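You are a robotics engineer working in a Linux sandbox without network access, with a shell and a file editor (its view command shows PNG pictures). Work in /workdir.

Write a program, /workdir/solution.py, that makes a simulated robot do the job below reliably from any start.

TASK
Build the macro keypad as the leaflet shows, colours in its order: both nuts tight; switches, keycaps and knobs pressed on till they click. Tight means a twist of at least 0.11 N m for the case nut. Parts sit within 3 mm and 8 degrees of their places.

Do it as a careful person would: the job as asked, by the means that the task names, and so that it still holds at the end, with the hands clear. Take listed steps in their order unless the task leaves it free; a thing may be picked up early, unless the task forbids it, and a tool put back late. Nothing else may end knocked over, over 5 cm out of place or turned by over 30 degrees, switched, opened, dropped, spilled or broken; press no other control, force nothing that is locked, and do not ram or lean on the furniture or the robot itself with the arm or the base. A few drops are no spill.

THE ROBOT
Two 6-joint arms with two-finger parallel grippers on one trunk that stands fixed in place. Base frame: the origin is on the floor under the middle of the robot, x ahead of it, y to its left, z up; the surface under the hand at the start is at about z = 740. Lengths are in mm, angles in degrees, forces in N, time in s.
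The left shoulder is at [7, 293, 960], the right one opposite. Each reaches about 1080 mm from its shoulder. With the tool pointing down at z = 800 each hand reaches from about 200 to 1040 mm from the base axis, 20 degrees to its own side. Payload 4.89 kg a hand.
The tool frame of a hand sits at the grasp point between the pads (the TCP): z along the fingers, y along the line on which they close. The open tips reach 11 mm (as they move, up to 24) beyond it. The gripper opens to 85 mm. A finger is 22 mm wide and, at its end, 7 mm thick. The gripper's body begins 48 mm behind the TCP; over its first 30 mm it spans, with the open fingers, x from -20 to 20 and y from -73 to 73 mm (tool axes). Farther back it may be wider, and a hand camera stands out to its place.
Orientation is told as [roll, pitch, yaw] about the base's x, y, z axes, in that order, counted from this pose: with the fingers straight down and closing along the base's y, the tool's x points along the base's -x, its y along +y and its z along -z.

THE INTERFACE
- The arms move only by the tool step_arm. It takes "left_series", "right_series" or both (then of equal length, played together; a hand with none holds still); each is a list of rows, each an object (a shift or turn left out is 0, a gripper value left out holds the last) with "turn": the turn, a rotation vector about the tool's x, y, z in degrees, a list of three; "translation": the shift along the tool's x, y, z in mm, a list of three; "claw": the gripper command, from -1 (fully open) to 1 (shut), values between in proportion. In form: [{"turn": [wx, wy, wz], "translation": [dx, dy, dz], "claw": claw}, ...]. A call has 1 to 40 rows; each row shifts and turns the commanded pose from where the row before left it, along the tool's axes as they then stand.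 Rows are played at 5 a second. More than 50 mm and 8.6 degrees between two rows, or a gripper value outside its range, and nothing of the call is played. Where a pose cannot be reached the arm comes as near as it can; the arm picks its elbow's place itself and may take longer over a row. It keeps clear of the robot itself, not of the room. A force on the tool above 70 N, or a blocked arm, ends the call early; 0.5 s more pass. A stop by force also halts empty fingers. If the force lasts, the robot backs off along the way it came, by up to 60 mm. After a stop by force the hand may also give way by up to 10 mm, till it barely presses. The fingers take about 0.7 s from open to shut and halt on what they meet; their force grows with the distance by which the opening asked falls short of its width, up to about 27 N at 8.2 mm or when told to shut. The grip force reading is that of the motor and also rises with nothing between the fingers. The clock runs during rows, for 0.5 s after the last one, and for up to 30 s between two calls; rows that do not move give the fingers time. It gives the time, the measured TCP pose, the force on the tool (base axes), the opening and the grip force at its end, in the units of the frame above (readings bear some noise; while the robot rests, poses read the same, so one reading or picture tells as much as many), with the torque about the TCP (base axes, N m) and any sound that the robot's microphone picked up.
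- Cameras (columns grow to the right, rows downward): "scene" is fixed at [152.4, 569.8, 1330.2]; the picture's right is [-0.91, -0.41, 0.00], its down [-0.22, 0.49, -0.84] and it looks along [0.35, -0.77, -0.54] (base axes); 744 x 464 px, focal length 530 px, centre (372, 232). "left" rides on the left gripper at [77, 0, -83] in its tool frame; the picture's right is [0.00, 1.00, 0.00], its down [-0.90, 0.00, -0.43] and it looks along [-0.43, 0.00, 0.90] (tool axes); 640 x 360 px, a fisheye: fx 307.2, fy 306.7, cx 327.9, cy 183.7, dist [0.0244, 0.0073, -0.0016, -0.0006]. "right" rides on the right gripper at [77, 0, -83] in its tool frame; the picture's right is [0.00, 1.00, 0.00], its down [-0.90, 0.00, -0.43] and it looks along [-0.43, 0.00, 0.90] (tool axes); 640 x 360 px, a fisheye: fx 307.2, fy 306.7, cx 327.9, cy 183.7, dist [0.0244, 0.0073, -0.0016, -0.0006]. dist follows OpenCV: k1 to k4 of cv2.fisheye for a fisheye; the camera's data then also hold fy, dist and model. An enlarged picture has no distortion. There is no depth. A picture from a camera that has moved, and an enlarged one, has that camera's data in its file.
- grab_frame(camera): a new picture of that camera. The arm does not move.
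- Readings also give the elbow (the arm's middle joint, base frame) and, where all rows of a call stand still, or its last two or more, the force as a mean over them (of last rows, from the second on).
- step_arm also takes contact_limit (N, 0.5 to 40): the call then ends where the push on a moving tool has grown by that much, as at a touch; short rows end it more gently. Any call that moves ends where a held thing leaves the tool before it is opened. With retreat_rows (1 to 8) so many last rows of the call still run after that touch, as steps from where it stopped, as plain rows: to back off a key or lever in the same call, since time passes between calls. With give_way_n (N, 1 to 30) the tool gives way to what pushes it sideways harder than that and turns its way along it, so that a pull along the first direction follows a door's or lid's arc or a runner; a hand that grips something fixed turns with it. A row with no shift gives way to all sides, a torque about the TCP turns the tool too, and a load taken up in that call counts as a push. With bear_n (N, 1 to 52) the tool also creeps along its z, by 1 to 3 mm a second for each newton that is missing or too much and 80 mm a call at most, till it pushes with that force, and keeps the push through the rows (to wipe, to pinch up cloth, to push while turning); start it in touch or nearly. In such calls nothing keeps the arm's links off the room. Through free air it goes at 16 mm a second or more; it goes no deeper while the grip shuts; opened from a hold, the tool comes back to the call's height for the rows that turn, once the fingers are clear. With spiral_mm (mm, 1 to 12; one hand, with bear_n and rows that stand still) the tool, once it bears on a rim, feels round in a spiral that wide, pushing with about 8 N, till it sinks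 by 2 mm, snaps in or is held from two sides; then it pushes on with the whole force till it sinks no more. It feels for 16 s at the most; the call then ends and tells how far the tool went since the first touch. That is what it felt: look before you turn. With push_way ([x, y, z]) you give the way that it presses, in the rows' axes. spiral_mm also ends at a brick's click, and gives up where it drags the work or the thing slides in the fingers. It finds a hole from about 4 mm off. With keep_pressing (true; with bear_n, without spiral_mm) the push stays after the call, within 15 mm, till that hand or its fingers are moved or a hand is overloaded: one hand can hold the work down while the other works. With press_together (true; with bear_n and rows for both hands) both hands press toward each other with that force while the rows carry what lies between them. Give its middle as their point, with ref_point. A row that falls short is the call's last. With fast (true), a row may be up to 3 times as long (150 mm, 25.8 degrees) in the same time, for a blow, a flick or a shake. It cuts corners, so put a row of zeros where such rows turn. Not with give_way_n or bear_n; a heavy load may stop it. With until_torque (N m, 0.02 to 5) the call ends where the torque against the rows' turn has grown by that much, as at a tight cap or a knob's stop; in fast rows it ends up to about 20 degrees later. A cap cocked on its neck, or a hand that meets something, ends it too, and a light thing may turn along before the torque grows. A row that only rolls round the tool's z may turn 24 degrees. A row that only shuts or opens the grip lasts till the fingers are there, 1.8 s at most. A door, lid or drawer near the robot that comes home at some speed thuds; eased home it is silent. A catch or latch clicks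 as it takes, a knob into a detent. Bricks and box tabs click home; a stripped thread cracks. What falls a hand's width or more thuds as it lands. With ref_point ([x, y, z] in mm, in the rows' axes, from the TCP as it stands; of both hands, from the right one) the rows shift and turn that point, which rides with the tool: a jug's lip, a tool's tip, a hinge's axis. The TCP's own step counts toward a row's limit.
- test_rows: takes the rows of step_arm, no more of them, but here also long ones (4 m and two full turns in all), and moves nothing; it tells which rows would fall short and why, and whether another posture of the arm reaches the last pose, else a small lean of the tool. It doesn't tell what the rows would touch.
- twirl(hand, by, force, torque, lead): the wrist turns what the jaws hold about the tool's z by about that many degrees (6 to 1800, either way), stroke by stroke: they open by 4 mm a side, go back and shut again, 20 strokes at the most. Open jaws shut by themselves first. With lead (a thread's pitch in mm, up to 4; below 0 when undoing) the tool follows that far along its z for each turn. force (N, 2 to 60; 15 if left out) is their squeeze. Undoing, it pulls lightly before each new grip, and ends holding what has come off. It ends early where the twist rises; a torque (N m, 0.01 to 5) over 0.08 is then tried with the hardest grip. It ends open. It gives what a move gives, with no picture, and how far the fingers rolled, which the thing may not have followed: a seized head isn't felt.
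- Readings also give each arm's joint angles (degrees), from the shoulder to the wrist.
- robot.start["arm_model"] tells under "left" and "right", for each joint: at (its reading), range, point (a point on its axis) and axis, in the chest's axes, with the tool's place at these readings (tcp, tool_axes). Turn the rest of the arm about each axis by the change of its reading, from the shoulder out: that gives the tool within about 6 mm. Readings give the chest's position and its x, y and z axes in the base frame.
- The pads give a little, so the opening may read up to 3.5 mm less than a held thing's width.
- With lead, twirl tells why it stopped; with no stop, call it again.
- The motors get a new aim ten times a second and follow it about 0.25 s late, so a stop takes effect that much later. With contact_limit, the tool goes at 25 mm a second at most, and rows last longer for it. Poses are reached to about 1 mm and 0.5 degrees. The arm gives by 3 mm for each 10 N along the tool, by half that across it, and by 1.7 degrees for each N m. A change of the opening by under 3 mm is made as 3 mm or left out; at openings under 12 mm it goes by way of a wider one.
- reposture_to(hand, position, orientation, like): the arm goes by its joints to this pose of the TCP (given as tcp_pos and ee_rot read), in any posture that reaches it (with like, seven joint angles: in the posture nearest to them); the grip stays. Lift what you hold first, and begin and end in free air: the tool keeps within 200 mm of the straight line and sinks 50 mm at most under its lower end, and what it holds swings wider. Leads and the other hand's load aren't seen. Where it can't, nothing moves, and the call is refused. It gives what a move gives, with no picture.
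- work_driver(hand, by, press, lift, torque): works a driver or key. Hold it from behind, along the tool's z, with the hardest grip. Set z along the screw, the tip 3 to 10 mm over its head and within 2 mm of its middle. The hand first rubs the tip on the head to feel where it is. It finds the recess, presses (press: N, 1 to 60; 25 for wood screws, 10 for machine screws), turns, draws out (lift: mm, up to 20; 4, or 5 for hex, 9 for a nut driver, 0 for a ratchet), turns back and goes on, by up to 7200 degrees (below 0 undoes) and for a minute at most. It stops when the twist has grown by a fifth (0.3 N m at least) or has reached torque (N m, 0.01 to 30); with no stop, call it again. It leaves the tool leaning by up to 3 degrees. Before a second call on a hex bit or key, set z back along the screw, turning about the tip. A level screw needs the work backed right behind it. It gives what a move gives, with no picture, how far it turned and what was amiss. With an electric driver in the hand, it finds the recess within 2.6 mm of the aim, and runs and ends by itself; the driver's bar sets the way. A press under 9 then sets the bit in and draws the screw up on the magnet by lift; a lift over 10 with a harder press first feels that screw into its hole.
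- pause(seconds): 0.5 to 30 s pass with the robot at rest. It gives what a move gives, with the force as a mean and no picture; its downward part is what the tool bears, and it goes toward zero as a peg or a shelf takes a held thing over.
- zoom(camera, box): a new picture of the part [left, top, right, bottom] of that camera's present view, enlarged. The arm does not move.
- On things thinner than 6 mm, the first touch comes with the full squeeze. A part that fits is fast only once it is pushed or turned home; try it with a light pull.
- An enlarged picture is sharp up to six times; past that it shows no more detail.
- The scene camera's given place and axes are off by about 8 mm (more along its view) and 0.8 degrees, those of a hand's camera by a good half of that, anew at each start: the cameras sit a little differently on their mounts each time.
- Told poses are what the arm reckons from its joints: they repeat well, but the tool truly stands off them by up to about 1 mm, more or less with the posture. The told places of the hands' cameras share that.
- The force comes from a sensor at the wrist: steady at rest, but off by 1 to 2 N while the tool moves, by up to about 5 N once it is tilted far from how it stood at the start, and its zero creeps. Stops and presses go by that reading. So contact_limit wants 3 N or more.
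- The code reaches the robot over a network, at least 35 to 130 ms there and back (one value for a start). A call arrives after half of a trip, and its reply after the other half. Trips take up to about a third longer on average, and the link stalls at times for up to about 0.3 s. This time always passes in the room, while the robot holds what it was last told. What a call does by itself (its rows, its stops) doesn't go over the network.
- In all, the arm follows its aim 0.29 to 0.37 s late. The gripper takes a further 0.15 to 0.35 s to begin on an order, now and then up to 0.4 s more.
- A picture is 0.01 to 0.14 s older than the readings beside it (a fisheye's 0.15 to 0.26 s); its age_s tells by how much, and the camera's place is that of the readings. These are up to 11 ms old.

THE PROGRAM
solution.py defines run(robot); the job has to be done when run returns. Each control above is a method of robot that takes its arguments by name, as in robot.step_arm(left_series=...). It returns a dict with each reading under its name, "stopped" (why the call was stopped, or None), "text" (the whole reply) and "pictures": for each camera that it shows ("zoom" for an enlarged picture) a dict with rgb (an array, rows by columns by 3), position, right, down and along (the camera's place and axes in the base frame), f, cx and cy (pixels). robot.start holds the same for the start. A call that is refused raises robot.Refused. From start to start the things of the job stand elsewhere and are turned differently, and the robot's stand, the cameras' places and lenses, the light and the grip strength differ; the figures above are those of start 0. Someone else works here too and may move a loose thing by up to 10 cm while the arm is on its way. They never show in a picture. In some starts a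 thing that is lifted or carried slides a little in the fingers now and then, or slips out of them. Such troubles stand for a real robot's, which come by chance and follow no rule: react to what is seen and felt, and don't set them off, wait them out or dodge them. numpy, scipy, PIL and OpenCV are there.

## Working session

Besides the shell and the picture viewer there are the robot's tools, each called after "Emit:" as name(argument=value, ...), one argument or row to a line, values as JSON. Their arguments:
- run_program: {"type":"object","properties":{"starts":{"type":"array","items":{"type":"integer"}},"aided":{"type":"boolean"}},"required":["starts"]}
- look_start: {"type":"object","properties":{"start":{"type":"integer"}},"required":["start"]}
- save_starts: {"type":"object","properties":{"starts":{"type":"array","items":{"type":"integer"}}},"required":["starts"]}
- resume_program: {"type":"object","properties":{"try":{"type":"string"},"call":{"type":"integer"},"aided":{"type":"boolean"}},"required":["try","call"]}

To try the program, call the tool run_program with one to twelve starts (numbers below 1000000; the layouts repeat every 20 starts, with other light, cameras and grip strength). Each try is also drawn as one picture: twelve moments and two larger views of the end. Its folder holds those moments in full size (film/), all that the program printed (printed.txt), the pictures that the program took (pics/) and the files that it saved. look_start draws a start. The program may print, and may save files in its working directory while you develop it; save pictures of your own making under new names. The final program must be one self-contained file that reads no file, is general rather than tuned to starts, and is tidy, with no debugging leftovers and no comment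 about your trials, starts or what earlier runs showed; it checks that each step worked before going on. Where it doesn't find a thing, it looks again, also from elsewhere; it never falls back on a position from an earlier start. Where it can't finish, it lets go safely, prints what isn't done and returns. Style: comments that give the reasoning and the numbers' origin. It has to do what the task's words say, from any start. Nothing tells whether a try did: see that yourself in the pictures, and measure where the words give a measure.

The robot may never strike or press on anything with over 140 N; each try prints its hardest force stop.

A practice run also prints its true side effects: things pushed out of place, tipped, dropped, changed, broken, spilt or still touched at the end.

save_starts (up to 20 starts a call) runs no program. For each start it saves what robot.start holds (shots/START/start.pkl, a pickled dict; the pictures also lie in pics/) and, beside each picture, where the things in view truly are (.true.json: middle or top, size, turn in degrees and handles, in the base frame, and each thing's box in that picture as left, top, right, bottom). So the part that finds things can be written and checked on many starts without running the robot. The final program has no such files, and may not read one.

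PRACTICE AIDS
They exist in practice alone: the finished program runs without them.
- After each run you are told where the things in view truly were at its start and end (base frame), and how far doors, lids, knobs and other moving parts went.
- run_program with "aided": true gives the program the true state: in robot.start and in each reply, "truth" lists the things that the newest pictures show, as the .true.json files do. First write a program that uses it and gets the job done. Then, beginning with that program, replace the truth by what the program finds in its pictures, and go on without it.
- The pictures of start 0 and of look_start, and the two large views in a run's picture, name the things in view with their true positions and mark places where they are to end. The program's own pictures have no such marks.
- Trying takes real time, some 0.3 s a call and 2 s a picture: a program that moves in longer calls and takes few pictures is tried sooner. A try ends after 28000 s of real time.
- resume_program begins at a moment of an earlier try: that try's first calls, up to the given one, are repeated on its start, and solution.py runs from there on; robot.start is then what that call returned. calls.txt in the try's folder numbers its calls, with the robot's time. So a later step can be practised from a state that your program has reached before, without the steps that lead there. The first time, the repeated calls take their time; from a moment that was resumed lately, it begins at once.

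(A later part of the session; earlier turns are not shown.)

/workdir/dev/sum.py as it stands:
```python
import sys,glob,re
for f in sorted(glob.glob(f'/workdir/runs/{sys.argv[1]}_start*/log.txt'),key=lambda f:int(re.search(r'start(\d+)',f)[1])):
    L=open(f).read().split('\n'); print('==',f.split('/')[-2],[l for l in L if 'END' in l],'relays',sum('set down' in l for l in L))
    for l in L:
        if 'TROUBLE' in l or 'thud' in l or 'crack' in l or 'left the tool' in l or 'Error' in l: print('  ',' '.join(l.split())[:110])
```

Emit:
run_program(
  starts=[7,12,16,4,9,1],
)

```text
start 7: the program ran to its end; ended at 1086 s after 473 calls; force stops 0; side effects: none; picture: runs/026_start7/film.png
truly, at the start (base frame, mm): brass weight middle [769.0, 61.0, 753.0], turned 109.0 degrees; battery pack middle [692.0, 350.0, 753.0], turned -25.0 degrees; circuit board middle [798.0, 85.0, 768.0], turned -92.0 degrees; switch plate middle [829.0, 53.0, 752.0], turned -90.0 degrees; case nut middle [723.0, -170.0, 756.0], turned 178.0 degrees; case nut middle [926.0, -207.0, 748.0], turned 152.0 degrees; keypad switch middle [529.0, 178.0, 749.0], turned 143.0 degrees; keypad switch middle [604.0, 373.0, 757.0], turned 106.0 degrees; keypad switch middle [666.0, 207.0, 757.0], turned -48.0 degrees; keypad switch middle [551.0, 219.0, 748.0], turned -92.0 degrees; keypad switch middle [578.0, 175.0, 757.0], turned -46.0 degrees; keypad switch middle [446.0, 278.0, 749.0], turned -32.0 degrees; red blank keycap middle [663.0, -221.0, 754.0], turned 20.0 degrees; orange blank keycap middle [578.0, -36.0, 754.0], turned -112.0 degrees; yellow blank keycap middle [671.0, -257.0, 754.0], turned -17.0 degrees; green blank keycap middle [592.0, -132.0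, 754.0], turned -40.0 degrees
truly, at the end (base frame, mm): brass weight middle [658.0, 97.0, 758.0], turned 90.0 degrees; battery pack middle [658.0, 8.0, 758.0], turned -90.0 degrees; circuit board middle [658.0, 53.0, 774.0], turned -90.0 degrees; switch plate middle [658.0, 52.0, 769.0], turned -90.0 degrees; case nut middle [666.0, 161.0, 781.0], turned -175.0 degrees; case nut middle [666.0, -55.0, 781.0], turned 106.0 degrees; keypad switch middle [658.0, 94.0, 774.0], turned 90.0 degrees; keypad switch middle [658.0, 56.0, 774.0], turned 0.0 degrees; keypad switch middle [658.0, 75.0, 774.0], turned -180.0 degrees; keypad switch middle [658.0, 37.0, 774.0], turned 180.0 degrees; keypad switch middle [658.0, 113.0, 774.0], turned -90.0 degrees; keypad switch middle [658.0, 132.0, 774.0], turned -90.0 degrees; red blank keycap middle [658.0, 132.0, 786.0], turned 0.0 degrees; orange blank keycap middle [658.0, 113.0, 786.0], turned 90.0 degrees; yellow blank keycap middle [658.0, 94.0, 786.0], turned -90.0 degrees; green blank keycap middle [658.0, 75.0, 786.0], turned -90.0 degrees
built 20 sim 1085.9

start 12: the program ran to its end; ended at 1486 s after 708 calls; force stops 0; side effects: none; picture: runs/026_start12/film.png
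truly, at the start (base frame, mm): brass weight middle [804.0, 152.0, 753.0], turned -49.0 degrees; battery pack middle [785.0, 239.0, 753.0], turned 142.0 degrees; circuit board middle [841.0, 3.0, 768.0], turned -89.0 degrees; switch plate middle [879.0, -47.0, 752.0], turned -90.0 degrees; case nut middle [760.0, -230.0, 756.0], turned -100.0 degrees; case nut middle [967.0, -326.0, 748.0], turned 143.0 degrees; keypad switch middle [644.0, 50.0, 757.0], turned 44.0 degrees; keypad switch middle [480.0, 133.0, 749.0], turned 61.0 degrees; keypad switch middle [638.0, 129.0, 757.0], turned -31.0 degrees; keypad switch middle [629.0, 207.0, 757.0], turned -4.0 degrees; keypad switch middle [603.0, 241.0, 748.0], turned 1.0 degrees; keypad switch middle [542.0, 86.0, 749.0], turned 49.0 degrees; red blank keycap middle [647.0, -323.0, 754.0], turned -156.0 degrees; orange blank keycap middle [711.0, -232.0, 754.0], turned 32.0 degrees; yellow blank keycap middle [514.0, -374.0, 746.0], turned -85.0 degrees; green blank keycap middle [707.0, -334.0, 754.0], turned 112.0 degrees
truly, at the end (base frame, mm): brass weight middle [710.0, -1.0, 758.0], turned 90.0 degrees; battery pack middle [709.0, -91.0, 758.0], turned -91.0 degrees; circuit board middle [709.0, -46.0, 774.0], turned -91.0 degrees; switch plate middle [709.0, -46.0, 769.0], turned -91.0 degrees; case nut middle [719.0, 62.0, 781.0], turned -127.0 degrees; case nut middle [716.0, -154.0, 781.0], turned 130.0 degrees; keypad switch middle [710.0, 35.0, 774.0], turned 90.0 degrees; keypad switch middle [709.0, -42.0, 774.0], turned -1.0 degrees; keypad switch middle [710.0, 16.0, 774.0], turned 180.0 degrees; keypad switch middle [710.0, -23.0, 774.0], turned -91.0 degrees; keypad switch middle [709.0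, -61.0, 774.0], turned -91.0 degrees; keypad switch middle [710.0, -4.0, 774.0], turned -1.0 degrees; red blank keycap middle [710.0, 35.0, 786.0], turned -91.0 degrees; orange blank keycap middle [710.0, 16.0, 786.0], turned -91.0 degrees; yellow blank keycap middle [710.0, -4.0, 786.0], turned -91.0 degrees; green blank keycap middle [710.0, -23.0, 786.0], turned 89.0 degrees
switch, attempt 1: the switch left the fingers
knob, attempt 1: the knob doesn't go in
knob, attempt 2: the knob doesn't go in
built 20 sim 1486.0

start 16: the program ran to its end; ended at 1604 s after 667 calls; force stops 1, the hardest at 70 N; side effects: none; picture: runs/026_start16/film.png
truly, at the start (base frame, mm): brass weight middle [795.0, 21.0, 753.0], turned 179.0 degrees; circuit board middle [801.0, 65.0, 769.0], turned -90.0 degrees; switch plate middle [879.0, -147.0, 752.0], turned -90.0 degrees; case nut middle [929.0, -291.0, 749.0], turned -91.0 degrees; case nut middle [885.0, -412.0, 756.0], turned -114.0 degrees; keypad switch middle [630.0, 109.0, 757.0], turned 49.0 degrees; keypad switch middle [548.0, -64.0, 749.0], turned 141.0 degrees; keypad switch middle [516.0, -14.0, 749.0], turned 28.0 degrees; keypad switch middle [639.0, -54.0, 757.0], turned -52.0 degrees; keypad switch middle [478.0, 22.0, 749.0], turned -172.0 degrees; keypad switch middle [589.0, 187.0, 749.0], turned -166.0 degrees; red blank keycap middle [597.0, -363.0, 746.0], turned -115.0 degrees; orange blank keycap middle [737.0, -382.0, 754.0], turned -27.0 degrees; yellow blank keycap middle [590.0, -416.0, 746.0], turned 84.0 degrees; green blank keycap middle [660.0, -445.0, 754.0], turned 155.0 degrees; blue blank keycap middle [697.0, -356.0, 754.0], turned 128.0 degrees
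truly, at the end (base frame, mm): brass weight middle [706.0, -101.0, 758.0], turned -90.0 degrees; circuit board middle [706.0, -145.0, 774.0], turned -90.0 degrees; switch plate middle [759.0, -131.0, 752.0], turned -90.0 degrees; case nut middle [714.0, -253.0, 781.0], turned -12.0 degrees; case nut middle [714.0, -37.0, 781.0], turned -109.0 degrees; keypad switch middle [706.0, -121.0, 774.0], turned -90.0 degrees; keypad switch middle [706.0, -102.0, 774.0], turned 0.0 degrees; keypad switch middle [707.0, -83.0, 774.0], turned -90.0 degrees; keypad switch middle [706.0, -67.0, 774.0], turned 0.0 degrees; keypad switch middle [507.0, -143.0, 749.0], turned 92.0 degrees; keypad switch middle [759.0, -35.0, 764.0], turned -16.0 degrees; red blank keycap middle [597.0, -363.0, 746.0], turned -115.0 degrees; orange blank keycap middle [738.0, -381.0, 754.0], turned -27.0 degrees; yellow blank keycap middle [590.0, -416.0, 746.0], turned 84.0 degrees; green blank keycap middle [661.0, -444.0, 754.0], turned 155.0 degrees; blue blank keycap middle [698.0, -355.0, 754.0], turned 128.0 degrees
battery, attempt 1: the battery left the fingers
plate, attempt 1: the plate left the fingers
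plate, attempt 2: there is no room to take the plate
nut, attempt 1: the nut left the fingers
nut, attempt 2: the nut isn't where it was
No click was heard from the switch.
No click was heard from the switch.
No click was heard from the switch.
No click was heard from the switch.
switch, attempt 1: the switch left the fingers
switch, attempt 2: the keypad isn't where it was
switch, attempt 3: the keypad isn't where it was
switch, attempt 4: the keypad isn't where it was
switch, attempt 5: the left arm was stopped: stopped in row 1 (left hand): the force on the tool passed its limit at 70 N (the readings are from after the stop); the commanded pose is now the measured one
switch, attempt 6: the switch isn't where it was
Stopped because the switch isn't where it was. Not built in: switch, switch, red cap, orange cap, yellow cap, green cap, blue cap, white cap, knob, knob.
built 10 sim 1603.9

start 4: the program ran to its end; ended at 535 s after 263 calls; force stops 0; side effects: none; picture: runs/026_start4/film.png
truly, at the start (base frame, mm): brass weight middle [655.0, 229.0, 753.0], turned 68.0 degrees; battery pack middle [782.0, 349.0, 753.0], turned 61.0 degrees; circuit board middle [753.0, 71.0, 766.0], turned -82.0 degrees; switch plate middle [779.0, 53.0, 752.0], turned -90.0 degrees; case nut middle [691.0, -8.0, 756.0], turned 24.0 degrees; case nut middle [770.0, -303.0, 749.0], turned -4.0 degrees; keypad switch middle [616.0, 285.0, 757.0], turned -122.0 degrees; keypad switch middle [496.0, 199.0, 748.0], turned -4.0 degrees; keypad switch middle [384.0, 154.0, 749.0], turned -134.0 degrees; keypad switch middle [470.0, 217.0, 749.0], turned -142.0 degrees; keypad switch middle [524.0, 221.0, 757.0], turned 18.0 degrees; keypad switch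 middle [581.0, 331.0, 757.0], turned 165.0 degrees; red blank keycap middle [441.0, -221.0, 746.0], turned -23.0 degrees; orange blank keycap middle [614.0, -101.0, 754.0], turned 176.0 degrees; yellow blank keycap middle [602.0, -203.0, 754.0], turned 148.0 degrees; green blank keycap middle [510.0, -148.0, 750.0], turned 11.0 degrees
truly, at the end (base frame, mm): brass weight middle [608.0, 98.0, 758.0], turned 91.0 degrees; battery pack middle [608.0, 8.0, 758.0], turned 90.0 degrees; circuit board middle [608.0, 53.0, 774.0], turned -90.0 degrees; switch plate middle [637.0, 53.0, 775.0], turned -89.0 degrees; case nut middle [691.0, -8.0, 756.0], turned 24.0 degrees; case nut middle [770.0, -303.0, 749.0], turned -4.0 degrees; keypad switch middle [616.0, 285.0, 757.0], turned -122.0 degrees; keypad switch middle [496.0, 199.0, 748.0], turned -4.0 degrees; keypad switch middle [384.0, 154.0, 749.0], turned -134.0 degrees; keypad switch middle [470.0, 217.0, 749.0], turned -142.0 degrees; keypad switch middle [524.0, 221.0, 757.0], turned 18.0 degrees; keypad switch middle [581.0, 331.0, 757.0], turned 165.0 degrees; red blank keycap middle [441.0, -221.0, 746.0], turned -23.0 degrees; orange blank keycap middle [614.0, -101.0, 754.0], turned 176.0 degrees; yellow blank keycap middle [602.0, -203.0, 754.0], turned 148.0 degrees; green blank keycap middle [510.0, -148.0, 750.0], turned 11.0 degrees
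battery, attempt 1: the battery left the fingers
plate, attempt 1: the plate left the fingers
plate, attempt 2: no plate is to be seen
plate, attempt 3: no plate is to be seen
plate, attempt 4: no plate is to be seen
plate, attempt 5: no plate is to be seen
plate, attempt 6: no plate is to be seen
Stopped because no plate is to be seen. Not built in: plate, nut, nut, switch, switch, switch, switch, switch, switch, red cap, orange cap, yellow cap, green cap, blue cap, white cap, knob, knob.
built 3 sim 535.0

start 9: the program ran to its end; ended at 2024 s after 971 calls; force stops 0; side effects: none; picture: runs/026_start9/film.png
truly, at the start (base frame, mm): brass weight middle [735.0, -119.0, 753.0], turned 113.0 degrees; battery pack middle [846.0, 101.0, 753.0], turned 71.0 degrees; circuit board middle [793.0, 15.0, 769.0], turned 77.0 degrees; switch plate middle [829.0, -147.0, 752.0], turned -90.0 degrees; case nut middle [753.0, -318.0, 756.0], turned 4.0 degrees; case nut middle [821.0, -447.0, 756.0], turned -46.0 degrees; keypad switch middle [480.0, -32.0, 749.0], turned -9.0 degrees; keypad switch middle [615.0, 180.0, 757.0], turned 2.0 degrees; keypad switch middle [576.0, 174.0, 757.0], turned -128.0 degrees; keypad switch middle [554.0, 62.0, 749.0], turned 175.0 degrees; keypad switch middle [685.0, 176.0, 757.0], turned -41.0 degrees; keypad switch middle [577.0, -58.0, 757.0], turned -73.0 degrees; red blank keycap middle [648.0, -392.0, 754.0], turned -22.0 degrees; orange blank keycap middle [559.0, -206.0, 750.0], turned 92.0 degrees; yellow blank keycap middle [572.0, -445.0, 754.0], turned 143.0 degrees; green blank keycap middle [540.0, -357.0, 746.0], turned 176.0 degrees
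truly, at the end (base frame, mm): brass weight middle [658.0, -102.0, 758.0], turned 90.0 degrees; battery pack middle [659.0, -191.0, 758.0], turned -90.0 degrees; circuit board middle [658.0, -146.0, 774.0], turned -90.0 degrees; switch plate middle [658.0, -146.0, 769.0], turned -90.0 degrees; case nut middle [666.0, -38.0, 781.0], turned -22.0 degrees; case nut middle [666.0, -254.0, 781.0], turned -54.0 degrees; keypad switch middle [658.0, -161.0, 774.0], turned 0.0 degrees; keypad switch middle [658.0, -123.0, 774.0], turned 0.0 degrees; keypad switch middle [658.0, -85.0, 774.0], turned -180.0 degrees; keypad switch middle [658.0, -66.0, 774.0], turned -179.0 degrees; keypad switch middle [658.0, -104.0, 774.0], turned -90.0 degrees; keypad switch middle [658.0, -142.0, 774.0], turned -89.0 degrees; red blank keycap middle [658.0, -66.0, 786.0], turned 90.0 degrees; orange blank keycap middle [658.0, -85.0, 786.0], turned 0.0 degrees; yellow blank keycap middle [658.0, -104.0, 786.0], turned 90.0 degrees; green blank keycap middle [658.0, -123.0, 786.0], turned -90.0 degrees
weight, attempt 1: the fingers touched something on their way to the weight
weight, attempt 2: the fingers touched something on their way to the weight
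weight, attempt 3: the fingers touched something on their way to the weight
switch, attempt 1: no switch is to be seen
knob, attempt 1: the knob doesn't go in
knob, attempt 1: the knob doesn't go in
knob, attempt 2: the knob doesn't go in
knob, attempt 3: no knob is to be seen
knob, attempt 4: the knob doesn't go in
knob, attempt 5: no knob is to be seen
knob, attempt 6: the knob doesn't go in
Stopped because the knob doesn't go in. Not built in: knob.
built 19 sim 2024.1

start 1: the program ran to its end; ended at 1132 s after 497 calls; force stops 0; side effects: none; picture: runs/026_start1/film.png
truly, at the start (base frame, mm): brass weight middle [646.0, 117.0, 753.0], turned -56.0 degrees; battery pack middle [697.0, 309.0, 753.0], turned -45.0 degrees; circuit board middle [676.0, 210.0, 769.0], turned 96.0 degrees; switch plate middle [729.0, 3.0, 752.0], turned -90.0 degrees; case nut middle [647.0, -15.0, 756.0], turned 172.0 degrees; case nut middle [744.0, -232.0, 756.0], turned 95.0 degrees; keypad switch middle [582.0, 231.0, 757.0], turned -11.0 degrees; keypad switch middle [577.0, 276.0, 757.0], turned -101.0 degrees; keypad switch middle [481.0, 235.0, 757.0], turned -109.0 degrees; keypad switch middle [547.0, 189.0, 757.0], turned 118.0 degrees; keypad switch middle [421.0, 228.0, 749.0], turned -112.0 degrees; keypad switch middle [493.0, 288.0, 757.0], turned 14.0 degrees; red blank keycap middle [531.0, -191.0, 754.0], turned 148.0 degrees; orange blank keycap middle [509.0, -241.0, 754.0], turned 89.0 degrees; yellow blank keycap middle [557.0, -149.0, 754.0], turned -72.0 degrees; green blank keycap middle [462.0, -133.0, 751.0], turned -58.0 degrees
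truly, at the end (base frame, mm): brass weight middle [559.0, 48.0, 758.0], turned -91.0 degrees; battery pack middle [559.0, -43.0, 758.0], turned -90.0 degrees; circuit board middle [559.0, 3.0, 774.0], turned -90.0 degrees; switch plate middle [559.0, 2.0, 769.0], turned -90.0 degrees; case nut middle [567.0, 111.0, 781.0], turned 155.0 degrees; case nut middle [567.0, -105.0, 781.0], turned 62.0 degrees; keypad switch middle [559.0, 44.0, 774.0], turned -90.0 degrees; keypad switch middle [559.0, -13.0, 774.0], turned 180.0 degrees; keypad switch middle [559.0, 25.0, 774.0], turned 180.0 degrees; keypad switch middle [559.0, 63.0, 774.0], turned 90.0 degrees; keypad switch middle [559.0, 6.0, 774.0], turned 180.0 degrees; keypad switch middle [559.0, 82.0, 774.0], turned -90.0 degrees; red blank keycap middle [559.0, 82.0, 786.0], turned 180.0 degrees; orange blank keycap middle [559.0, 63.0, 786.0], turned 0.0 degrees; yellow blank keycap middle [559.0, 44.0, 786.0], turned 180.0 degrees; green blank keycap middle [559.0, 25.0, 786.0], turned 180.0 degrees
yellow cap, attempt 1: the yellow cap isn't where it was
built 20 sim 1131.7
```

```bash
cd /workdir; python dev/sum.py 026; ls runs/026_start4 | head -30
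```

```text
== 026_start1 ['  1132 c497 END built 20 real 1677'] relays 3
   833 c334 TROUBLE the yellow cap isn't where it was
== 026_start4 ['   535 c263 END built 3 real 917'] relays 1
   108 c62 ! step_arm stopped in row 11 (left hand): the held thing left the tool; the commanded pose is now the 
   108 c62 TROUBLE the battery left the fingers
   306 c170 ! step_arm stopped in row 4 (right hand): the held thing left the tool; the commanded pose is now the
   306 c170 TROUBLE the plate left the fingers
   322 c189 TROUBLE no plate is to be seen
   368 c207 TROUBLE no plate is to be seen
   408 c225 TROUBLE no plate is to be seen
   453 c243 TROUBLE no plate is to be seen
   498 c261 TROUBLE no plate is to be seen
== 026_start7 ['  1086 c473 END built 20 real 1699'] relays 3
== 026_start9 ['  2024 c971 END built 19 real 2899'] relays 10
   73 c42 TROUBLE the fingers touched something on their way to the weight
   133 c70 TROUBLE the fingers touched something on their way to the weight
   192 c98 TROUBLE the fingers touched something on their way to the weight
   915 c340 TROUBLE no switch is to be seen
   1367 c600 TROUBLE the knob doesn't go in
   1533 c699 TROUBLE the knob doesn't go in
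   1666 c775 TROUBLE the knob doesn't go in
   1696 c800 TROUBLE no knob is to be seen
   1835 c869 TROUBLE the knob doesn't go in
   1865 c894 TROUBLE no knob is to be seen
   2005 c963 TROUBLE the knob doesn't go in
== 026_start12 ['  1486 c708 END built 20 real 2165'] relays 7
   755 c264 ! step_arm stopped in row 7 (right hand): the held thing left the tool; the commanded pose is now the
   755 c264 TROUBLE the switch left the fingers
   1224 c546 TROUBLE the knob doesn't go in
   1344 c622 TROUBLE the knob doesn't go in
== 026_start16 ['  1604 c667 END built 10 real 2232'] relays 7
   208 c108 ! step_arm stopped in row 19 (left hand): the held thing left the tool; the commanded pose is now the
   208 c108 TROUBLE the battery left the fingers
   320 c183 ! step_arm stopped in row 3 (right hand): the held thing left the tool; the commanded pose is now the
   320 c183 TROUBLE the plate left the fingers
   375 c209 TROUBLE there is no room to take the plate
   638 c270 ! step_arm stopped in row 3 (right hand): the held thing left the tool; the commanded pose is now the
   638 c270 TROUBLE the nut left the fingers
   731 c310 TROUBLE the nut isn't where it was
   1258 c490 ! step_arm stopped in row 19 (right hand): the held thing left the tool; the commanded pose is now t
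   1258 c490 TROUBLE the switch left the fingers
   1320 c520 TROUBLE the keypad isn't where it was
   1391 c555 TROUBLE the keypad isn't where it was
   1453 c590 TROUBLE the keypad isn't where it was
   1545 c639 TROUBLE the left arm was stopped: stopped in row 1 (left hand): the force on the tool passed its lim
   1594 c664 TROUBLE the switch isn't where it was
calls.txt
events.pkl
film
film.png
log.txt
map0032.jpg
map0081.jpg
map0153.jpg
map0189.jpg
map0207.jpg
map0225.jpg
map0243.jpg
map0261.jpg
pics
printed.txt
solution.py
state0035.pkl
state0053.pkl
state0081.pkl
state0112.pkl
state0134.pkl
state0189.pkl
state0207.pkl
state0225.pkl
state0243.pkl
state0261.pkl
```

```bash
cd /workdir; cut -c1-170 runs/026_start4/log.txt | sed -n 1,200p
```

```text
    10 c9 calibrate left 0.89 [-4.18 -5.13  1.96] [1.15 1.03 0.82]
    14 c14 calibrate right 0.98 [-0.56  1.23 -2.77] [1.1  1.03 0.86]
    28 c32 survey [608.9  52.9 748.2] y-0.1 t0.0 {'boa': 1, 'bat': 1, 'wei': 1, 'nut': 2, 'red': 1, 'blu': 1, 'ora': 1, 'yel': 1, 'kno': 2, 'swi': 6, 'whi': 1, 'gre': 1}
    63 c35 leaflet ['red', 'orange', 'yellow', 'green', 'blue', 'white']
    63 c35 TAKE weight
    72 c40    fit weight [654.9 228.9 748.2] y157.5 t0.0 q0.72 d [-0.6  0.7 -0. ]
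    72 c40   pick weight left [654.9 228.9 771.2] y-22.5 t0.0 w 56 gap 4 risk 3.1
    77 c42    feel left 0.1 F [ 0.2 -0.1  0.8] off [0.02 0.21] 
    80 c44    picked w 56.0
    83 c46    keypad q0.83 d [-0.89  0.16] [608.   53.1 748.2] y-0.0 t0.0
    83 c47    check_hold weight q0.87 d [-0.33 -0.13  2.51] rot [-0.14 -0.39 -0.15]
    88 c50    feel left -0.2 F [-0.1  0.  -0.9] off [0.4  0.07]  at [ 0.53 44.9  12.59] l 0
    91 c53    keypad q0.72 d [ 0.19 -0.26] [608.3  52.8 748.2] y0.0 t0.0
    91 c53    seat_error weight q0.89 d [ 0.08  0.19 -0.27] rot [0.02 0.04 0.45]
    91 c53 TAKE battery
    96 c57    fit battery [782.2 348.8 748.2] y150.8 t0.0 q0.72 d [-0.62 -0.06 -0.  ]
    96 c57   pick battery left [782.2 348.8 773. ] y-29.2 t0.0 w 46 gap 4 risk 3.2
   101 c59    feel left -0.5 F [ 0.5 -0.3  0.1] off [-0.56  0.14] 
   105 c61    picked w 46.0
   108 c62    ! step_arm stopped in row 11 (left hand): the held thing left the tool; the commanded pose is now the measured one 
   108 c62 TROUBLE the battery left the fingers
   126 c81 survey [608.9  53.1 748.2] y-0.0 t0.0 {'boa': 1, 'pla': 1, 'bat': 1, 'nut': 2, 'ora': 1, 'red': 1, 'kno': 2, 'blu': 1, 'yel': 1, 'swi': 6, 'whi': 1, 'gre': 1}
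   126 c81 TAKE battery
   164 c86    fit battery [658.2 200.6 748.2] y133.6 t0.0 q0.72 d [-0.75  0.09 -0.  ]
   164 c86   pick battery left [658.2 200.6 772.3] y43.6 t0.0 w 32.0 gap 4 risk 3.3
   173 c88    feel left 0.7 F [0.2 0.1 0.6] off [0.27 0.09] 
   176 c90    picked w 31.9
   176 c90   set down battery [588.8 233.6 750.6] y90.0 t8.0 tool [592.5 233.6 775.1] y0.0 t8.0
   181 c92    feel left 0.3 F [ 0.3 -0.3  0. ] off [-0.53  0.23]  at [-20.77 180.23  10.78] l 0
   183 c93    feel left 0.8 F [-0.5 -1.   3.3] off [ 0.4  -0.08]  at [-19.73 180.53   2.87] l 0
   192 c99    fit battery [589.5 233.9 748.2] y90.1 t0.0 q0.72 d [-0.47  0.22 -0.  ]
   192 c99   pick battery left [589.5 233.9 773. ] y90.1 t0.0 w 46 gap 4 risk 3.5
   197 c101    feel left -0.2 F [0.1 0.1 0.5] off [0.14 0.35] 
   200 c103    picked w 46.0
   205 c105    keypad q0.81 d [-0.79 -0.04] [608.2  53.1 748.2] y-0.1 t0.0
   205 c106    check_hold battery q0.70 d [ 0.47 -0.04  0.94] rot [ 2.09 -2.45  0.86]
   210 c109    feel left -0.2 F [0.4 0.  1. ] off [-0.18  0.16]  at [ -0.12 -45.2   12.61] l 1
   213 c112    keypad q0.67 d [ 0.14 -0.01] [608.3  53.  748.2] y-0.1 t0.0
   213 c112    seat_error battery q0.80 d [0.03 0.04 0.15] rot [ 0.07 -0.46  0.1 ]
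   213 c112 TAKE board
   218 c118    fit board [755.1  70.9 755.4] y8.3 t11.4 q0.57 d [-0.81 -0.24  1.51]
   218 c118   pick board left [754.6  25.3 791.5] y8.3 t11.4 w 6 gap 4 risk 4.4
   225 c120    feel left 0.1 F [ 0.2 -0.2  0.8] off [-0.07 -0.09] 
   228 c122    picked w 5.5
   230 c125    keypad q0.70 d [0.1  0.24] [608.4  53.3 748.2] y-0.1 t0.0
   230 c127    check_hold board q0.69 d [-0.68 -0.18  0.02] rot [0.   1.13 0.01]
   235 c130    feel left -0.4 F [ 0.3 -0.4  0.9] off [0.16 0.46]  at [ 0.45 -0.41 15.41] l 0
   239 c134    seat_error board q0.71 d [0.02 0.04 0.46] rot [-0.17  1.4  -0.24]
   239 c134 TAKE plate
   255 c153 survey [608.4  52.7 748.2] y-0.2 t0.0 {'pla': 1, 'red': 1, 'nut': 2, 'yel': 1, 'blu': 1, 'ora': 1, 'kno': 2, 'swi': 6, 'whi': 1, 'gre': 1}
   294 c160    fit plate [779.4  53.  748.2] y-0.0 t0.0 q0.67 d [ 0.16 -0.19 -0.  ]
   294 c160   pick plate right [779.4  53.  772.3] y90.0 t0.0 w 44 gap 4 risk 3.3
   299 c162    feel left 0.3 F [ 0.   1.1 -0.2] off [ 0.63 -0.1 ] 
   302 c164    picked w 44.1
   304 c167    keypad q0.77 d [-0.13  0.12] [608.2  52.8 748.2] y-0.2 t0.0
   304 c169    check_hold plate q0.76 d [ 0.06 -0.02 -0.52] rot [ 0.13 -0.    0.25]
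   306 c170    ! step_arm stopped in row 4 (right hand): the held thing left the tool; the commanded pose is now the measured one 
   306 c170 TROUBLE the plate left the fingers
   322 c189 survey [608.7  52.9 748.2] y-0.1 t0.0 {'nut': 2, 'ora': 1, 'kno': 2, 'red': 1, 'yel': 1, 'blu': 1, 'swi': 6, 'whi': 1, 'gre': 1}
   322 c189 TAKE plate
   322 c189 TROUBLE no plate is to be seen
   368 c207 survey [602.4  53.4 748.2] y-0.7 t0.0 {'kno': 2, 'blu': 1, 'red': 1, 'yel': 1, 'ora': 1, 'nut': 2, 'swi': 6, 'whi': 1, 'gre': 1}
   368 c207 TAKE plate
   368 c207 TROUBLE no plate is to be seen
   408 c225 survey [608.5  52.4 748.2] y-0.0 t0.0 {'kno': 2, 'red': 1, 'yel': 1, 'ora': 1, 'nut': 2, 'blu': 1, 'swi': 6, 'whi': 1, 'gre': 1}
   408 c225 TAKE plate
   408 c225 TROUBLE no plate is to be seen
   453 c243 survey [608.1  52.3 748.2] y-0.2 t0.0 {'red': 1, 'yel': 1, 'nut': 2, 'blu': 1, 'ora': 1, 'kno': 2, 'swi': 6, 'whi': 1, 'gre': 1}
   453 c243 TAKE plate
   453 c243 TROUBLE no plate is to be seen
   498 c261 survey [608.5  52.9 748.2] y-0.2 t0.0 {'nut': 2, 'ora': 1, 'kno': 2, 'red': 1, 'yel': 1, 'blu': 1, 'swi': 6, 'whi': 1, 'gre': 1}
   498 c261 TAKE plate
   498 c261 TROUBLE no plate is to be seen
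   535 c263 END built 3 real 917
```

```bash
cd /workdir; cut -c1-170 runs/026_start16/log.txt | sed -n '/TAKE plate/,$p' | head -120
```

```text
   302 c167 TAKE plate
   308 c173    fit plate [ 879.  -146.4  748.2] y0.1 t0.0 q0.61 d [-0.79 -0.28 -0.  ]
   308 c173   pick plate right [ 879.  -146.4  772.3] y90.1 t0.0 w 44 gap 4 risk 3.4
   313 c175    feel left 0.4 F [-0.2  0.6  0.6] off [-0.06 -0.09] 
   317 c177    picked w 44.1
   319 c180    keypad q0.76 d [-0.   -0.18] [ 707.6 -146.3  748.2] y0.1 t0.0
   319 c182    check_hold plate q0.76 d [-0.06 -0.11  0.75] rot [ 0.16 -0.4   0.12]
   320 c183    ! step_arm stopped in row 3 (right hand): the held thing left the tool; the commanded pose is now the measured one 
   320 c183 TROUBLE the plate left the fingers
   337 c202 survey [ 708.8 -146.3  748.2] y-0.1 t0.0 {'pla': 1, 'kno': 2, 'nut': 2, 'ora': 1, 'blu': 1, 'red': 1, 'swi': 6, 'whi': 1, 'yel': 1, 'gre': 1}
   337 c202 TAKE plate
   375 c209    fit plate [ 706.1 -148.9  765.2] y0.0 t0.0 q0.43 d [-2.49 -1.28  1.6 ]
   375 c209 TROUBLE there is no room to take the plate
   394 c228 survey [ 708.7 -146.5  748.2] y0.2 t0.0 {'pla': 1, 'kno': 2, 'nut': 2, 'ora': 1, 'blu': 1, 'red': 1, 'gre': 1, 'swi': 6, 'whi': 1, 'yel': 1}
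   394 c228 TAKE plate
   426 c235    fit plate [ 707.9 -145.3  763.6] y0.1 t0.0 q0.54 d [-2.33  1.42 10.2 ]
   426 c235 FINISH OFF plate
   426 c237    seat_error plate q0.50 d [-0.27  0.21 -3.08] rot [-0.6  -0.2  -0.33]
   430 c240    seat_error plate q0.53 d [-0.78 -0.06  0.39] rot [ 0.15 -1.78  0.  ]
   430 c240 TAKE nut
   442 c246    fit nut [ 884.7 -411.5  748.2] y-5.4 t0.0 s1.60 d [-1.07 -0.41 -0.  ] 0.8s
   442 c246   pick nut right [ 884.7 -411.5  780.6] y9.6 t0.0 w 17.8 gap 4 risk 3.0
   447 c248    feel left -0.3 F [-0.6 -0.1 -0.8] off [-0.11 -0.08] 
   450 c250    picked w 18.0
   454 c252    keypad q0.55 d [-2.95 -0.24] [ 705.4 -146.7  748.2] y-0.0 t0.0
   454 c253    check_hold nut q0.84 d [0.18 0.   0.58] rot [-0.02  0.22  0.03]
   457 c255    feel left 1.1 F [1.5 0.9 1.4] off [ 0.53 -0.57]  at [  8.51 108.56  30.62] r 15
   522 c256    ! twirl None 1050.0
   584 c257    ! twirl None 900.0
   620 c258    ! twirl the twist at the wrist rose to the torque asked for 200.0
   621 c260    keypad q0.57 d [-1.58  1.2 ] [ 705.3 -145.6  748.2] y0.8 t0.0
   621 c260    seat_error nut q0.75 d [ 0.47 -0.36  2.33] rot [ 0.13 -0.35 -0.23]
   623 c262    keypad q0.59 d [1.14 0.04] [ 705.8 -145.5  748.2] y0.5 t0.0
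   623 c262    seat_error nut q0.54 d [ 0.41 -0.29 -1.94] rot [0.51 0.55 0.04]
   623 c262 TAKE nut
   628 c266    fit nut [ 920.1 -290.2  749.1] y-0.2 t90.0 s1.39 d [-1.54  0.49  0.  ] 0.6s
   628 c266   pick nut right [ 928.1 -290.2  769. ] y-0.2 t0.0 w 17.8 gap 4 risk 2.9
   636 c268    feel left 1.2 F [ 0.1 -0.3  0.4] off [-0.3   0.28] stop
   638 c270    ! step_arm stopped in row 3 (right hand): the held thing left the tool; the commanded pose is now the measured one 
   638 c270 TROUBLE the nut left the fingers
   656 c290 survey [ 707.6 -145.6  748.2] y0.3 t0.0 {'kno': 2, 'blu': 1, 'ora': 1, 'red': 1, 'swi': 6, 'whi': 1, 'nut': 1, 'yel': 1, 'gre': 1}
   656 c290 TAKE nut
   694 c295    fit nut [ 920.7 -286.2  749. ] y7.2 t90.0 s1.26 d [-0.04 -0.09 -0.05] 0.6s
   694 c295   pick nut right [ 928.7 -284.8  768.9] y0.9 t3.7 w 17.7 gap 4 risk 2.9
   702 c297    feel left 1.3 F [ 0.6 -0.7 -0.5] off [-0.18  0.3 ] stop
   705 c299    picked w 17.7
   705 c299   set down nut [773.7 -45.4 755.6] y40.0 t90.0 tool [780.4 -41.4 777. ] y30.0 t0.0
   711 c301    feel left 2.8 F [ 0.4 -0.4  1.2] off [0.59 0.15] stop at [ 67.17 100.21  18.2 ] r 30
   712 c302    feel left 10.2 F [0.5 0.9 0.8] off [1.61 0.23] stop at [ 68.11 100.62  17.28] r 30
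   731 c310    fit nut [781.6 -34.5 757.1] y-175.7 t90.0 s0.78 d [-8.5   5.97 -8.43] 0.7s
   731 c310 TROUBLE the nut isn't where it was
   750 c330 survey [ 707.8 -145.6  748.2] y0.5 t0.0 {'kno': 2, 'nut': 1, 'blu': 1, 'ora': 1, 'red': 1, 'gre': 1, 'swi': 6, 'whi': 1, 'yel': 1}
   750 c330 TAKE nut
   787 c335    fit nut [801.7 -29.6 764.2] y90.0 t180.0 s1.55 d [-0.74 -0.83  0.  ] 0.7s
   787 c335   pick nut left [793.9 -27.2 776.7] y-16.7 t14.0 w 17.7 gap 4 risk 2.9
   811 c337    feel left -0.3 F [-0.1  0.1  1.2] off [0.38 0.05] 
   814 c339    picked w 18.0
   814 c339   set down nut [769.4  10.5 760.5] y50.0 t102.0 tool [774.7  19.5 770.7] y60.0 t64.0
   821 c341    feel left -0.1 F [-1.6  1.1  6.1] off [0.03 0.22]  at [ 63.17 155.32  20.29] l 60
   823 c342    feel left -0.1 F [-1.9  2.2  6.6] off [-0.07 -0.  ]  at [ 62.98 155.42  12.09] l 60
   834 c348    fit nut [770.1  11.9 757.1] y-119.8 t90.0 s1.42 d [ 0.56  1.38 -1.56] 0.8s
   834 c348   pick nut left [761.9  -2.4 776.1] y60.2 t7.0 w 17.8 gap 4 risk 3.3
   843 c350    feel left 0.0 F [ 0.2 -0.7  0.5] off [-0.26  0.01] 
   846 c352    picked w 18.0
   846 c352   set down nut [781.9  50.9 750. ] y-120.0 t19.0 tool [788.1  61.8 772.1] y60.0 t64.0
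   852 c354    feel left 0.2 F [-1.7  2.7  6.4] off [-0.15 -0.32]  at [ 75.6  196.15  10.05] l 60
   854 c355    feel left 0.1 F [-1.7  1.6  6.6] off [-0.05 -0.1 ]  at [ 75.8  196.04   1.65] l 60
   870 c363    fit nut [781.1  52.7 748.2] y5.0 t0.0 s1.73 d [ 0.48  3.88 -0.  ] 0.7s
   870 c363   pick nut right [781.1  52.7 780.6] y20.0 t0.0 w 17.8 gap 4 risk 3.0
   875 c365    feel left -0.3 F [ 1.   0.4 -0.3] off [0.22 0.89] 
   878 c367    picked w 18.0
   881 c369    keypad q0.59 d [-3.17 -0.26] [ 704.6 -145.9  748.2] y0.5 t0.0
   881 c370    check_hold nut q0.87 d [-0.11  0.01  0.81] rot [-0.08  0.49 -0.01]
   885 c372    feel left 0.9 F [-0.7 -1.3  0.6] off [-0.39  0.05]  at [   7.61 -108.16   30.39] r 1
   949 c373    ! twirl None 1050.0
  1011 c374    ! twirl None 900.0
  1060 c375    ! twirl the twist at the wrist rose to the torque asked for 224.0
  1062 c377    keypad q0.64 d [-2.1   1.21] [ 703.8 -144.6  748.2] y-0.2 t0.0
  1062 c377    seat_error nut q0.75 d [ 0.31 -0.28  1.58] rot [0.37 0.33 0.03]
  1062 c377 TAKE switch
  1068 c381    fit switch [638.7 -53.5 748.2] y37.8 t0.0 s1.76 d [-1.53 -0.06 -0.  ] 2.3s
  1068 c381   pick switch right [638.7 -53.5 782.5] y37.8 t0.0 w 14 gap 4 risk 3.8
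  1075 c383    feel left 0.3 F [ 0.4  0.5 -0.5] off [-0.04 -0.37] 
  1078 c385    picked w 13.9
  1080 c387    keypad q0.70 d [ 0.79 -3.9 ] [ 704.7 -148.5  748.2] y-0.1 t0.0
  1080 c388    check_hold switch q0.86 d [ 0.04 -0.07  0.12] rot [-0.23 -0.9   0.15]
  1084 c390    feel left -0.5 F [-0.8  0.3  0.4] off [ 0.1  -0.35]  at [-0.42 80.09 16.58] r 90
  1086 c391    press 22 sank 0.0 F [-7.1 -2.5 22.8]
  1090 c394    keypad q0.68 d [ 0.16 -0.13] [ 705.  -148.6  748.2] y0.0 t0.0
  1090 c394    seat_error switch q0.87 d [-0.34  0.09  0.05] rot [-0.02 -0.15  0.07]
  1097 c397    feel left 0.9 F [-0.1  0.7 -0.1] off [-0.08  0.67] 
  1098 c398    press 22 sank 1.7 F [-6.1 -2.4 21.9]
  1100 c399    press 33 sank 0.1 F [-9.4 -3.5 33. ]
  1102 c400    press 40 sank 0.0 F [-8.  -4.6 40. ]
  1105 c403    keypad q0.51 d [-6.35  2.05] [ 698.9 -146.6  748.2] y0.2 t0.0
  1105 c403    seat_error switch q0.43 d [ 0.07 -0.34  1.19] rot [ 0.04 -0.04 -0.15]
  1105 c403 TAKE switch
  1110 c407    fit switch [515.7 -13.4 740.2] y28.5 t0.0 s1.67 d [-1.22  0.09 -0.  ] 2.3s
  1110 c407   pick switch right [517.9 -12.2 774.5] y28.5 t0.0 w 14 gap 4 risk 3.8
  1117 c409    feel left 0.1 F [-0.1  0.1  0. ] off [ 0.53 -0.5 ] 
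  1120 c411    picked w 13.9
  1125 c413    keypad q0.56 d [6.18 1.61] [ 704.9 -145.   748.2] y-0.0 t0.0
  1125 c414    check_hold switch q0.85 d [ 0.19 -0.02  0.11] rot [-0.32 -0.55  0.25]
  1129 c416    feel left 0.5 F [ 0.1  0.2 -0.4] off [-0.23  0.1 ]  at [-0.22 61.   17.58] r -90
  1130 c417    press 22 sank 1.1 F [-7.1 -5.3 22.8]
  1134 c420    keypad q0.64 d [0.21 0.42] [ 704.7 -144.5  748.2] y-0.3 t0.0
  1134 c420    seat_error switch q0.82 d [ 0.43 -0.11  0.75] rot [ 0.68  0.28 -0.  ]
  1141 c423    feel left 0.3 F [ 0.3  1.1 -0.1] off [-0.28  0.41] 
  1143 c424    press 22 sank 0.8 F [-4.7 -0.6 21.7]
  1144 c425    press 33 sank 0.1 F [-8.3 -2.6 33. ]
  1146 c426    press 40 sank 0.1 F [-10.   -3.1  38.9]
  1149 c429    keypad q0.46 d [-5.91 -2.36] [ 699.3 -146.9  748.2] y0.2 t0.0
  1149 c429    seat_error switch q0.49 d [-0.03 -0.77  1.39] rot [ 0.58 -0.14 -0.23]
  1149 c429 TAKE switch
  1154 c433    fit switch [547.3 -64.2 740.2] y51.1 t0.0 s1.64 d [-1.5   0.26 -0.  ] 2.0s
  1154 c433   pick switch right [548.9 -62.2 774.5] y51.1 t0.0 w 14 gap 4 risk 3.9
  1161 c435    feel left 0.0 F [-0.5  0.5 -0.6] off [0.01 0.1 ] 
  1164 c437    picked w 13.9
  1170 c439    keypad q0.61 d [6.02 2.03] [ 705.2 -144.9  748.2] y-0.1 t0.0
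  1170 c440    check_hold switch q0.86 d [-0.18 -0.04  0.16] rot [-0.04 -0.7   0.03]
```

View /workdir/runs/026_start4/map0189.jpg

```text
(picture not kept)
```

```bash
cd /workdir; cut -c1-150 runs/026_start12/log.txt | sed -n '/TAKE knob/,$p' | grep -v "^ *[0-9]* c[0-9]* *!" | head -75
```

```text
  1154 c496 TAKE knob
  1159 c500    fit knob [ 833.7 -147.   748.2] y-3.0 t0.0 s1.58 d [-0.8  -0.54  0.  ] 0.6s
  1159 c500   pick knob right [ 833.7 -147.   777.5] y-33.0 t0.0 w 19.6 gap 4 risk 3.0
  1164 c502    feel left 0.1 F [0.3 0.  0.2] off [ 0.   -0.05] 
  1167 c504    picked w 20.0
  1172 c506    keypad q0.63 d [0.5  0.38] [710.2 -44.9 748.2] y-0.6 t0.0
  1172 c507    check_hold knob q0.82 d [ 0.87  0.   -1.61] rot [-0.02 -0.9   0.03]
  1175 c509    feel left 11.3 F [-0.1 -0.7  0.2] off [-0.35 -0.46] stop at [ -0.63 -46.22  37.11] r 74
  1179 c512    feel left 11.9 F [ 0.2 -0.5  0.5] off [ 0.18 -0.3 ] stop at [  0.69 -45.82  37.72] r 74
  1183 c515    feel left 12.2 F [ 0.1 -0.1 -0.1] off [-0.29  0.35] stop at [  0.69 -45.44  38.01] r 74
  1186 c518    feel left 11.9 F [ 0.2 -0.6  0.6] off [ 0.17 -0.05] stop at [ -0.4  -45.08  37.71] r 74
  1190 c521    feel left 10.9 F [ 0.2 -0.5 -0.9] off [-0.24  0.25] stop at [ -0.81 -46.28  36.71] r 74
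  1195 c524    feel left 11.0 F [-0.3 -0.7 -0.1] off [ 0.21 -0.15] stop at [ -0.49 -46.58  36.81] r 74
  1198 c527    feel left 12.1 F [ 0.2 -0.2  0.8] off [-0.05  0.03] stop at [  0.51 -46.87  37.91] r 74
  1202 c530    feel left 12.0 F [ 0.5 -0.9  0.4] off [-0.12  0.21] stop at [  1.89 -46.15  37.81] r 74
  1206 c533    feel left 12.0 F [ 0.2 -0.7  0.4] off [-0.08 -0.35] stop at [  0.59 -44.47  37.81] r 74
  1210 c536    feel left 11.9 F [ 0.  -0.6  0.6] off [0.69 0.27] stop at [ -0.42 -43.88  37.71] r 74
  1214 c539    feel left 5.9 F [ 1.4 -1.2 -0.6] off [-0.17  0.61] stop at [ -1.18 -46.34  31.71] r 74
  1218 c542    feel left 10.5 F [ 0.9 -1.   0. ] off [ 0.52 -0.35] stop at [ -1.18 -46.89  36.31] r 74
  1222 c545    feel left 12.0 F [ 0.6 -0.4  0.7] off [-0.15  0.  ] stop at [  0.89 -47.71  37.81] r 74
  1224 c546 TROUBLE the knob doesn't go in
  1225 c547   set down knob [645.1 -78.  748.2] y60.0 t0.0 tool [645.8 -77.5 775.9] y30.0 t0.0
  1232 c549    feel left 0.6 F [ 0.3 -0.7  0. ] off [0.06 0.69]  at [-64.33 -34.3    8.61] r 30
  1234 c550    feel left 1.5 F [ 0.2 -0.7  2.5] off [ 0.01 -0.03]  at [-64.69 -33.68   1.21] r 30
  1250 c571 survey [710.6 -44.9 748.2] y-0.5 t0.0 {'kno': 2}
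  1250 c571 TAKE knob
  1281 c576    fit knob [ 799.7 -344.9  748.2] y0.7 t0.0 s1.60 d [-1.55  0.16  0.  ] 0.6s
  1281 c576   pick knob right [ 799.7 -344.9  777.5] y-14.3 t0.0 w 19.6 gap 4 risk 2.9
  1286 c578    feel left -0.4 F [ 0.6 -0.9 -0.5] off [ 0.37 -0.49] 
  1289 c580    picked w 19.6
  1293 c582    keypad q0.64 d [-0.59  0.05] [710.2 -44.8 748.2] y-0.6 t0.0
  1293 c583    check_hold knob q0.81 d [ 0.51  0.03 -1.18] rot [ 0.03 -0.98 -0.01]
  1296 c585    feel left 11.5 F [ 0.5 -0.6  0.3] off [-0.21 -0.4 ] stop at [ -0.43 -46.1   37.28] r 74
  1300 c588    feel left 11.9 F [ 0.8 -0.5  0. ] off [0.4  0.17] stop at [  1.17 -45.63  37.68] r 74
  1304 c591    feel left 12.0 F [ 0.4 -0.8  0.9] off [-0.07  0.65] stop at [  1.07 -45.43  37.78] r 74
  1307 c594    feel left 11.9 F [ 0.5 -0.4  0.3] off [ 0.11 -0.12] stop at [ -0.53 -45.05  37.68] r 74
  1311 c597    feel left 11.1 F [ 0.5 -0.7 -0.7] off [-0.31 -0.05] stop at [ -1.02 -46.26  36.88] r 74
  1315 c600    feel left 10.8 F [ 0.7 -0.2 -0.6] off [ 0.17 -0.12] stop at [ -0.52 -46.55  36.58] r 74
  1319 c603    feel left 11.9 F [ 0.8 -0.2  0.2] off [-0.13 -0.12] stop at [  0.33 -46.85  37.68] r 74
  1323 c606    feel left 12.0 F [0.6 0.  0.4] off [-0.03  0.1 ] stop at [  1.93 -46.04  37.78] r 74
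  1327 c609    feel left 11.9 F [1.  0.2 0.7] off [-0.04 -0.43] stop at [  0.51 -44.35  37.68] r 74
  1331 c612    feel left 12.0 F [ 0.9 -0.7  0.4] off [0.19 0.12] stop at [ -0.69 -44.27  37.78] r 74
  1335 c615    feel left 6.4 F [ 1.4 -0.8 -0.2] off [-0.01  0.49] stop at [ -1.33 -46.26  32.19] r 74
  1339 c618    feel left 10.6 F [ 0.9 -1.  -0.3] off [0.79 0.13] stop at [ -0.64 -46.87  36.39] r 75
  1343 c621    feel left 12.1 F [ 0.5 -0.6  0.7] off [ 0.01 -0.02] stop at [  1.   -47.49  37.88] r 74
  1344 c622 TROUBLE the knob doesn't go in
  1345 c623   set down knob [779.8 -46.7 748.2] y45.0 t0.0 tool [780.6 -46.2 776. ] y30.0 t0.0
  1352 c625    feel left 0.1 F [ 0.8 -0.4 -0.2] off [-0.37 -0.15]  at [69.17 -1.08  8.08] r 30
  1354 c626    feel left 1.8 F [ 0.8 -0.3  1.2] off [-0.42 -0.07] stop at [69.17 -1.18  1.48] r 30
  1372 c647 survey [710.1 -45.2 748.2] y-0.2 t0.0 {'kno': 2}
  1372 c647 TAKE knob
  1401 c652    fit knob [778.1 -46.4 748.2] y0.4 t0.0 s1.54 d [-0.71  0.16 -0.  ] 0.6s
  1401 c652   pick knob left [778.1 -46.4 777.5] y-14.6 t0.0 w 19.6 gap 4 risk 2.9
  1406 c654    feel left 0.2 F [0.3 0.  0.2] off [-0.18 -0.  ] 
  1409 c656    picked w 20.0
  1412 c658    keypad q0.55 d [-1.42  0.37] [709.2 -44.9 748.2] y-0.8 t0.0
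  1412 c659    check_hold knob q0.79 d [-0.33 -0.16 -0.16] rot [-0.05 -1.01  0.03]
  1416 c661    feel left 1.5 F [-0.1  0.   0.6] off [0.35 0.54] stop at [ -0.45 -46.43  27.26] l -76
  1419 c664    keypad q0.66 d [-0.16 -0.04] [709.  -44.9 748.2] y-0.7 t0.0
  1419 c664    seat_error knob q0.78 d [-0.31 -0.03  1.36] rot [-0.59 -0.13 -0.14]
  1426 c667    feel left 1.0 F [0.2 0.2 0.1] off [-0.05  0.2 ] 
  1428 c668    press 22 sank 2.5 F [-4.8  3.5 20.7]
  1431 c671    keypad q0.70 d [ 0.36 -0.2 ] [709.4 -45.1 748.2] y-0.8 t0.0
  1431 c671    seat_error knob q0.75 d [-0.17 -0.39 -1.41] rot [ 1.22 -0.51 -0.08]
  1431 c671 TAKE knob
  1435 c675    fit knob [644.5 -77.9 748.2] y0.7 t0.0 s1.66 d [-0.42  0.03  0.  ] 0.6s
  1435 c675   pick knob left [644.5 -77.9 777.5] y-29.3 t0.0 w 19.6 gap 4 risk 2.8
  1440 c677    feel left -0.5 F [0.2 0.1 0.2] off [ 0.38 -0.43] 
  1443 c679    picked w 19.2
  1445 c681    keypad q0.60 d [-0.01  0.35] [709.  -44.7 748.2] y-0.5 t0.0
  1445 c682    check_hold knob q0.88 d [-0.14 -0.06  0.25] rot [ 0.11 -0.87  0.02]
  1448 c684    feel left 9.3 F [ 0.2  0.4 -0.5] off [0.31 0.81] stop at [ -0.57 -77.64  35.15] l -60
  1452 c687    feel left 10.3 F [-0.1  0.   0.7] off [ 0.07 -0.01] stop at [  0.93 -77.03  36.15] l -60
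  1456 c690    feel left 10.3 F [0.4 0.1 0.3] off [ 0.29 -0.63] stop at [  1.12 -76.13  36.15] l -60
  1460 c693    feel left 9.0 F [-0.1 -2.6 -1.3] off [0.97 0.67] stop at [ -0.59 -77.41  34.85] l -61
```

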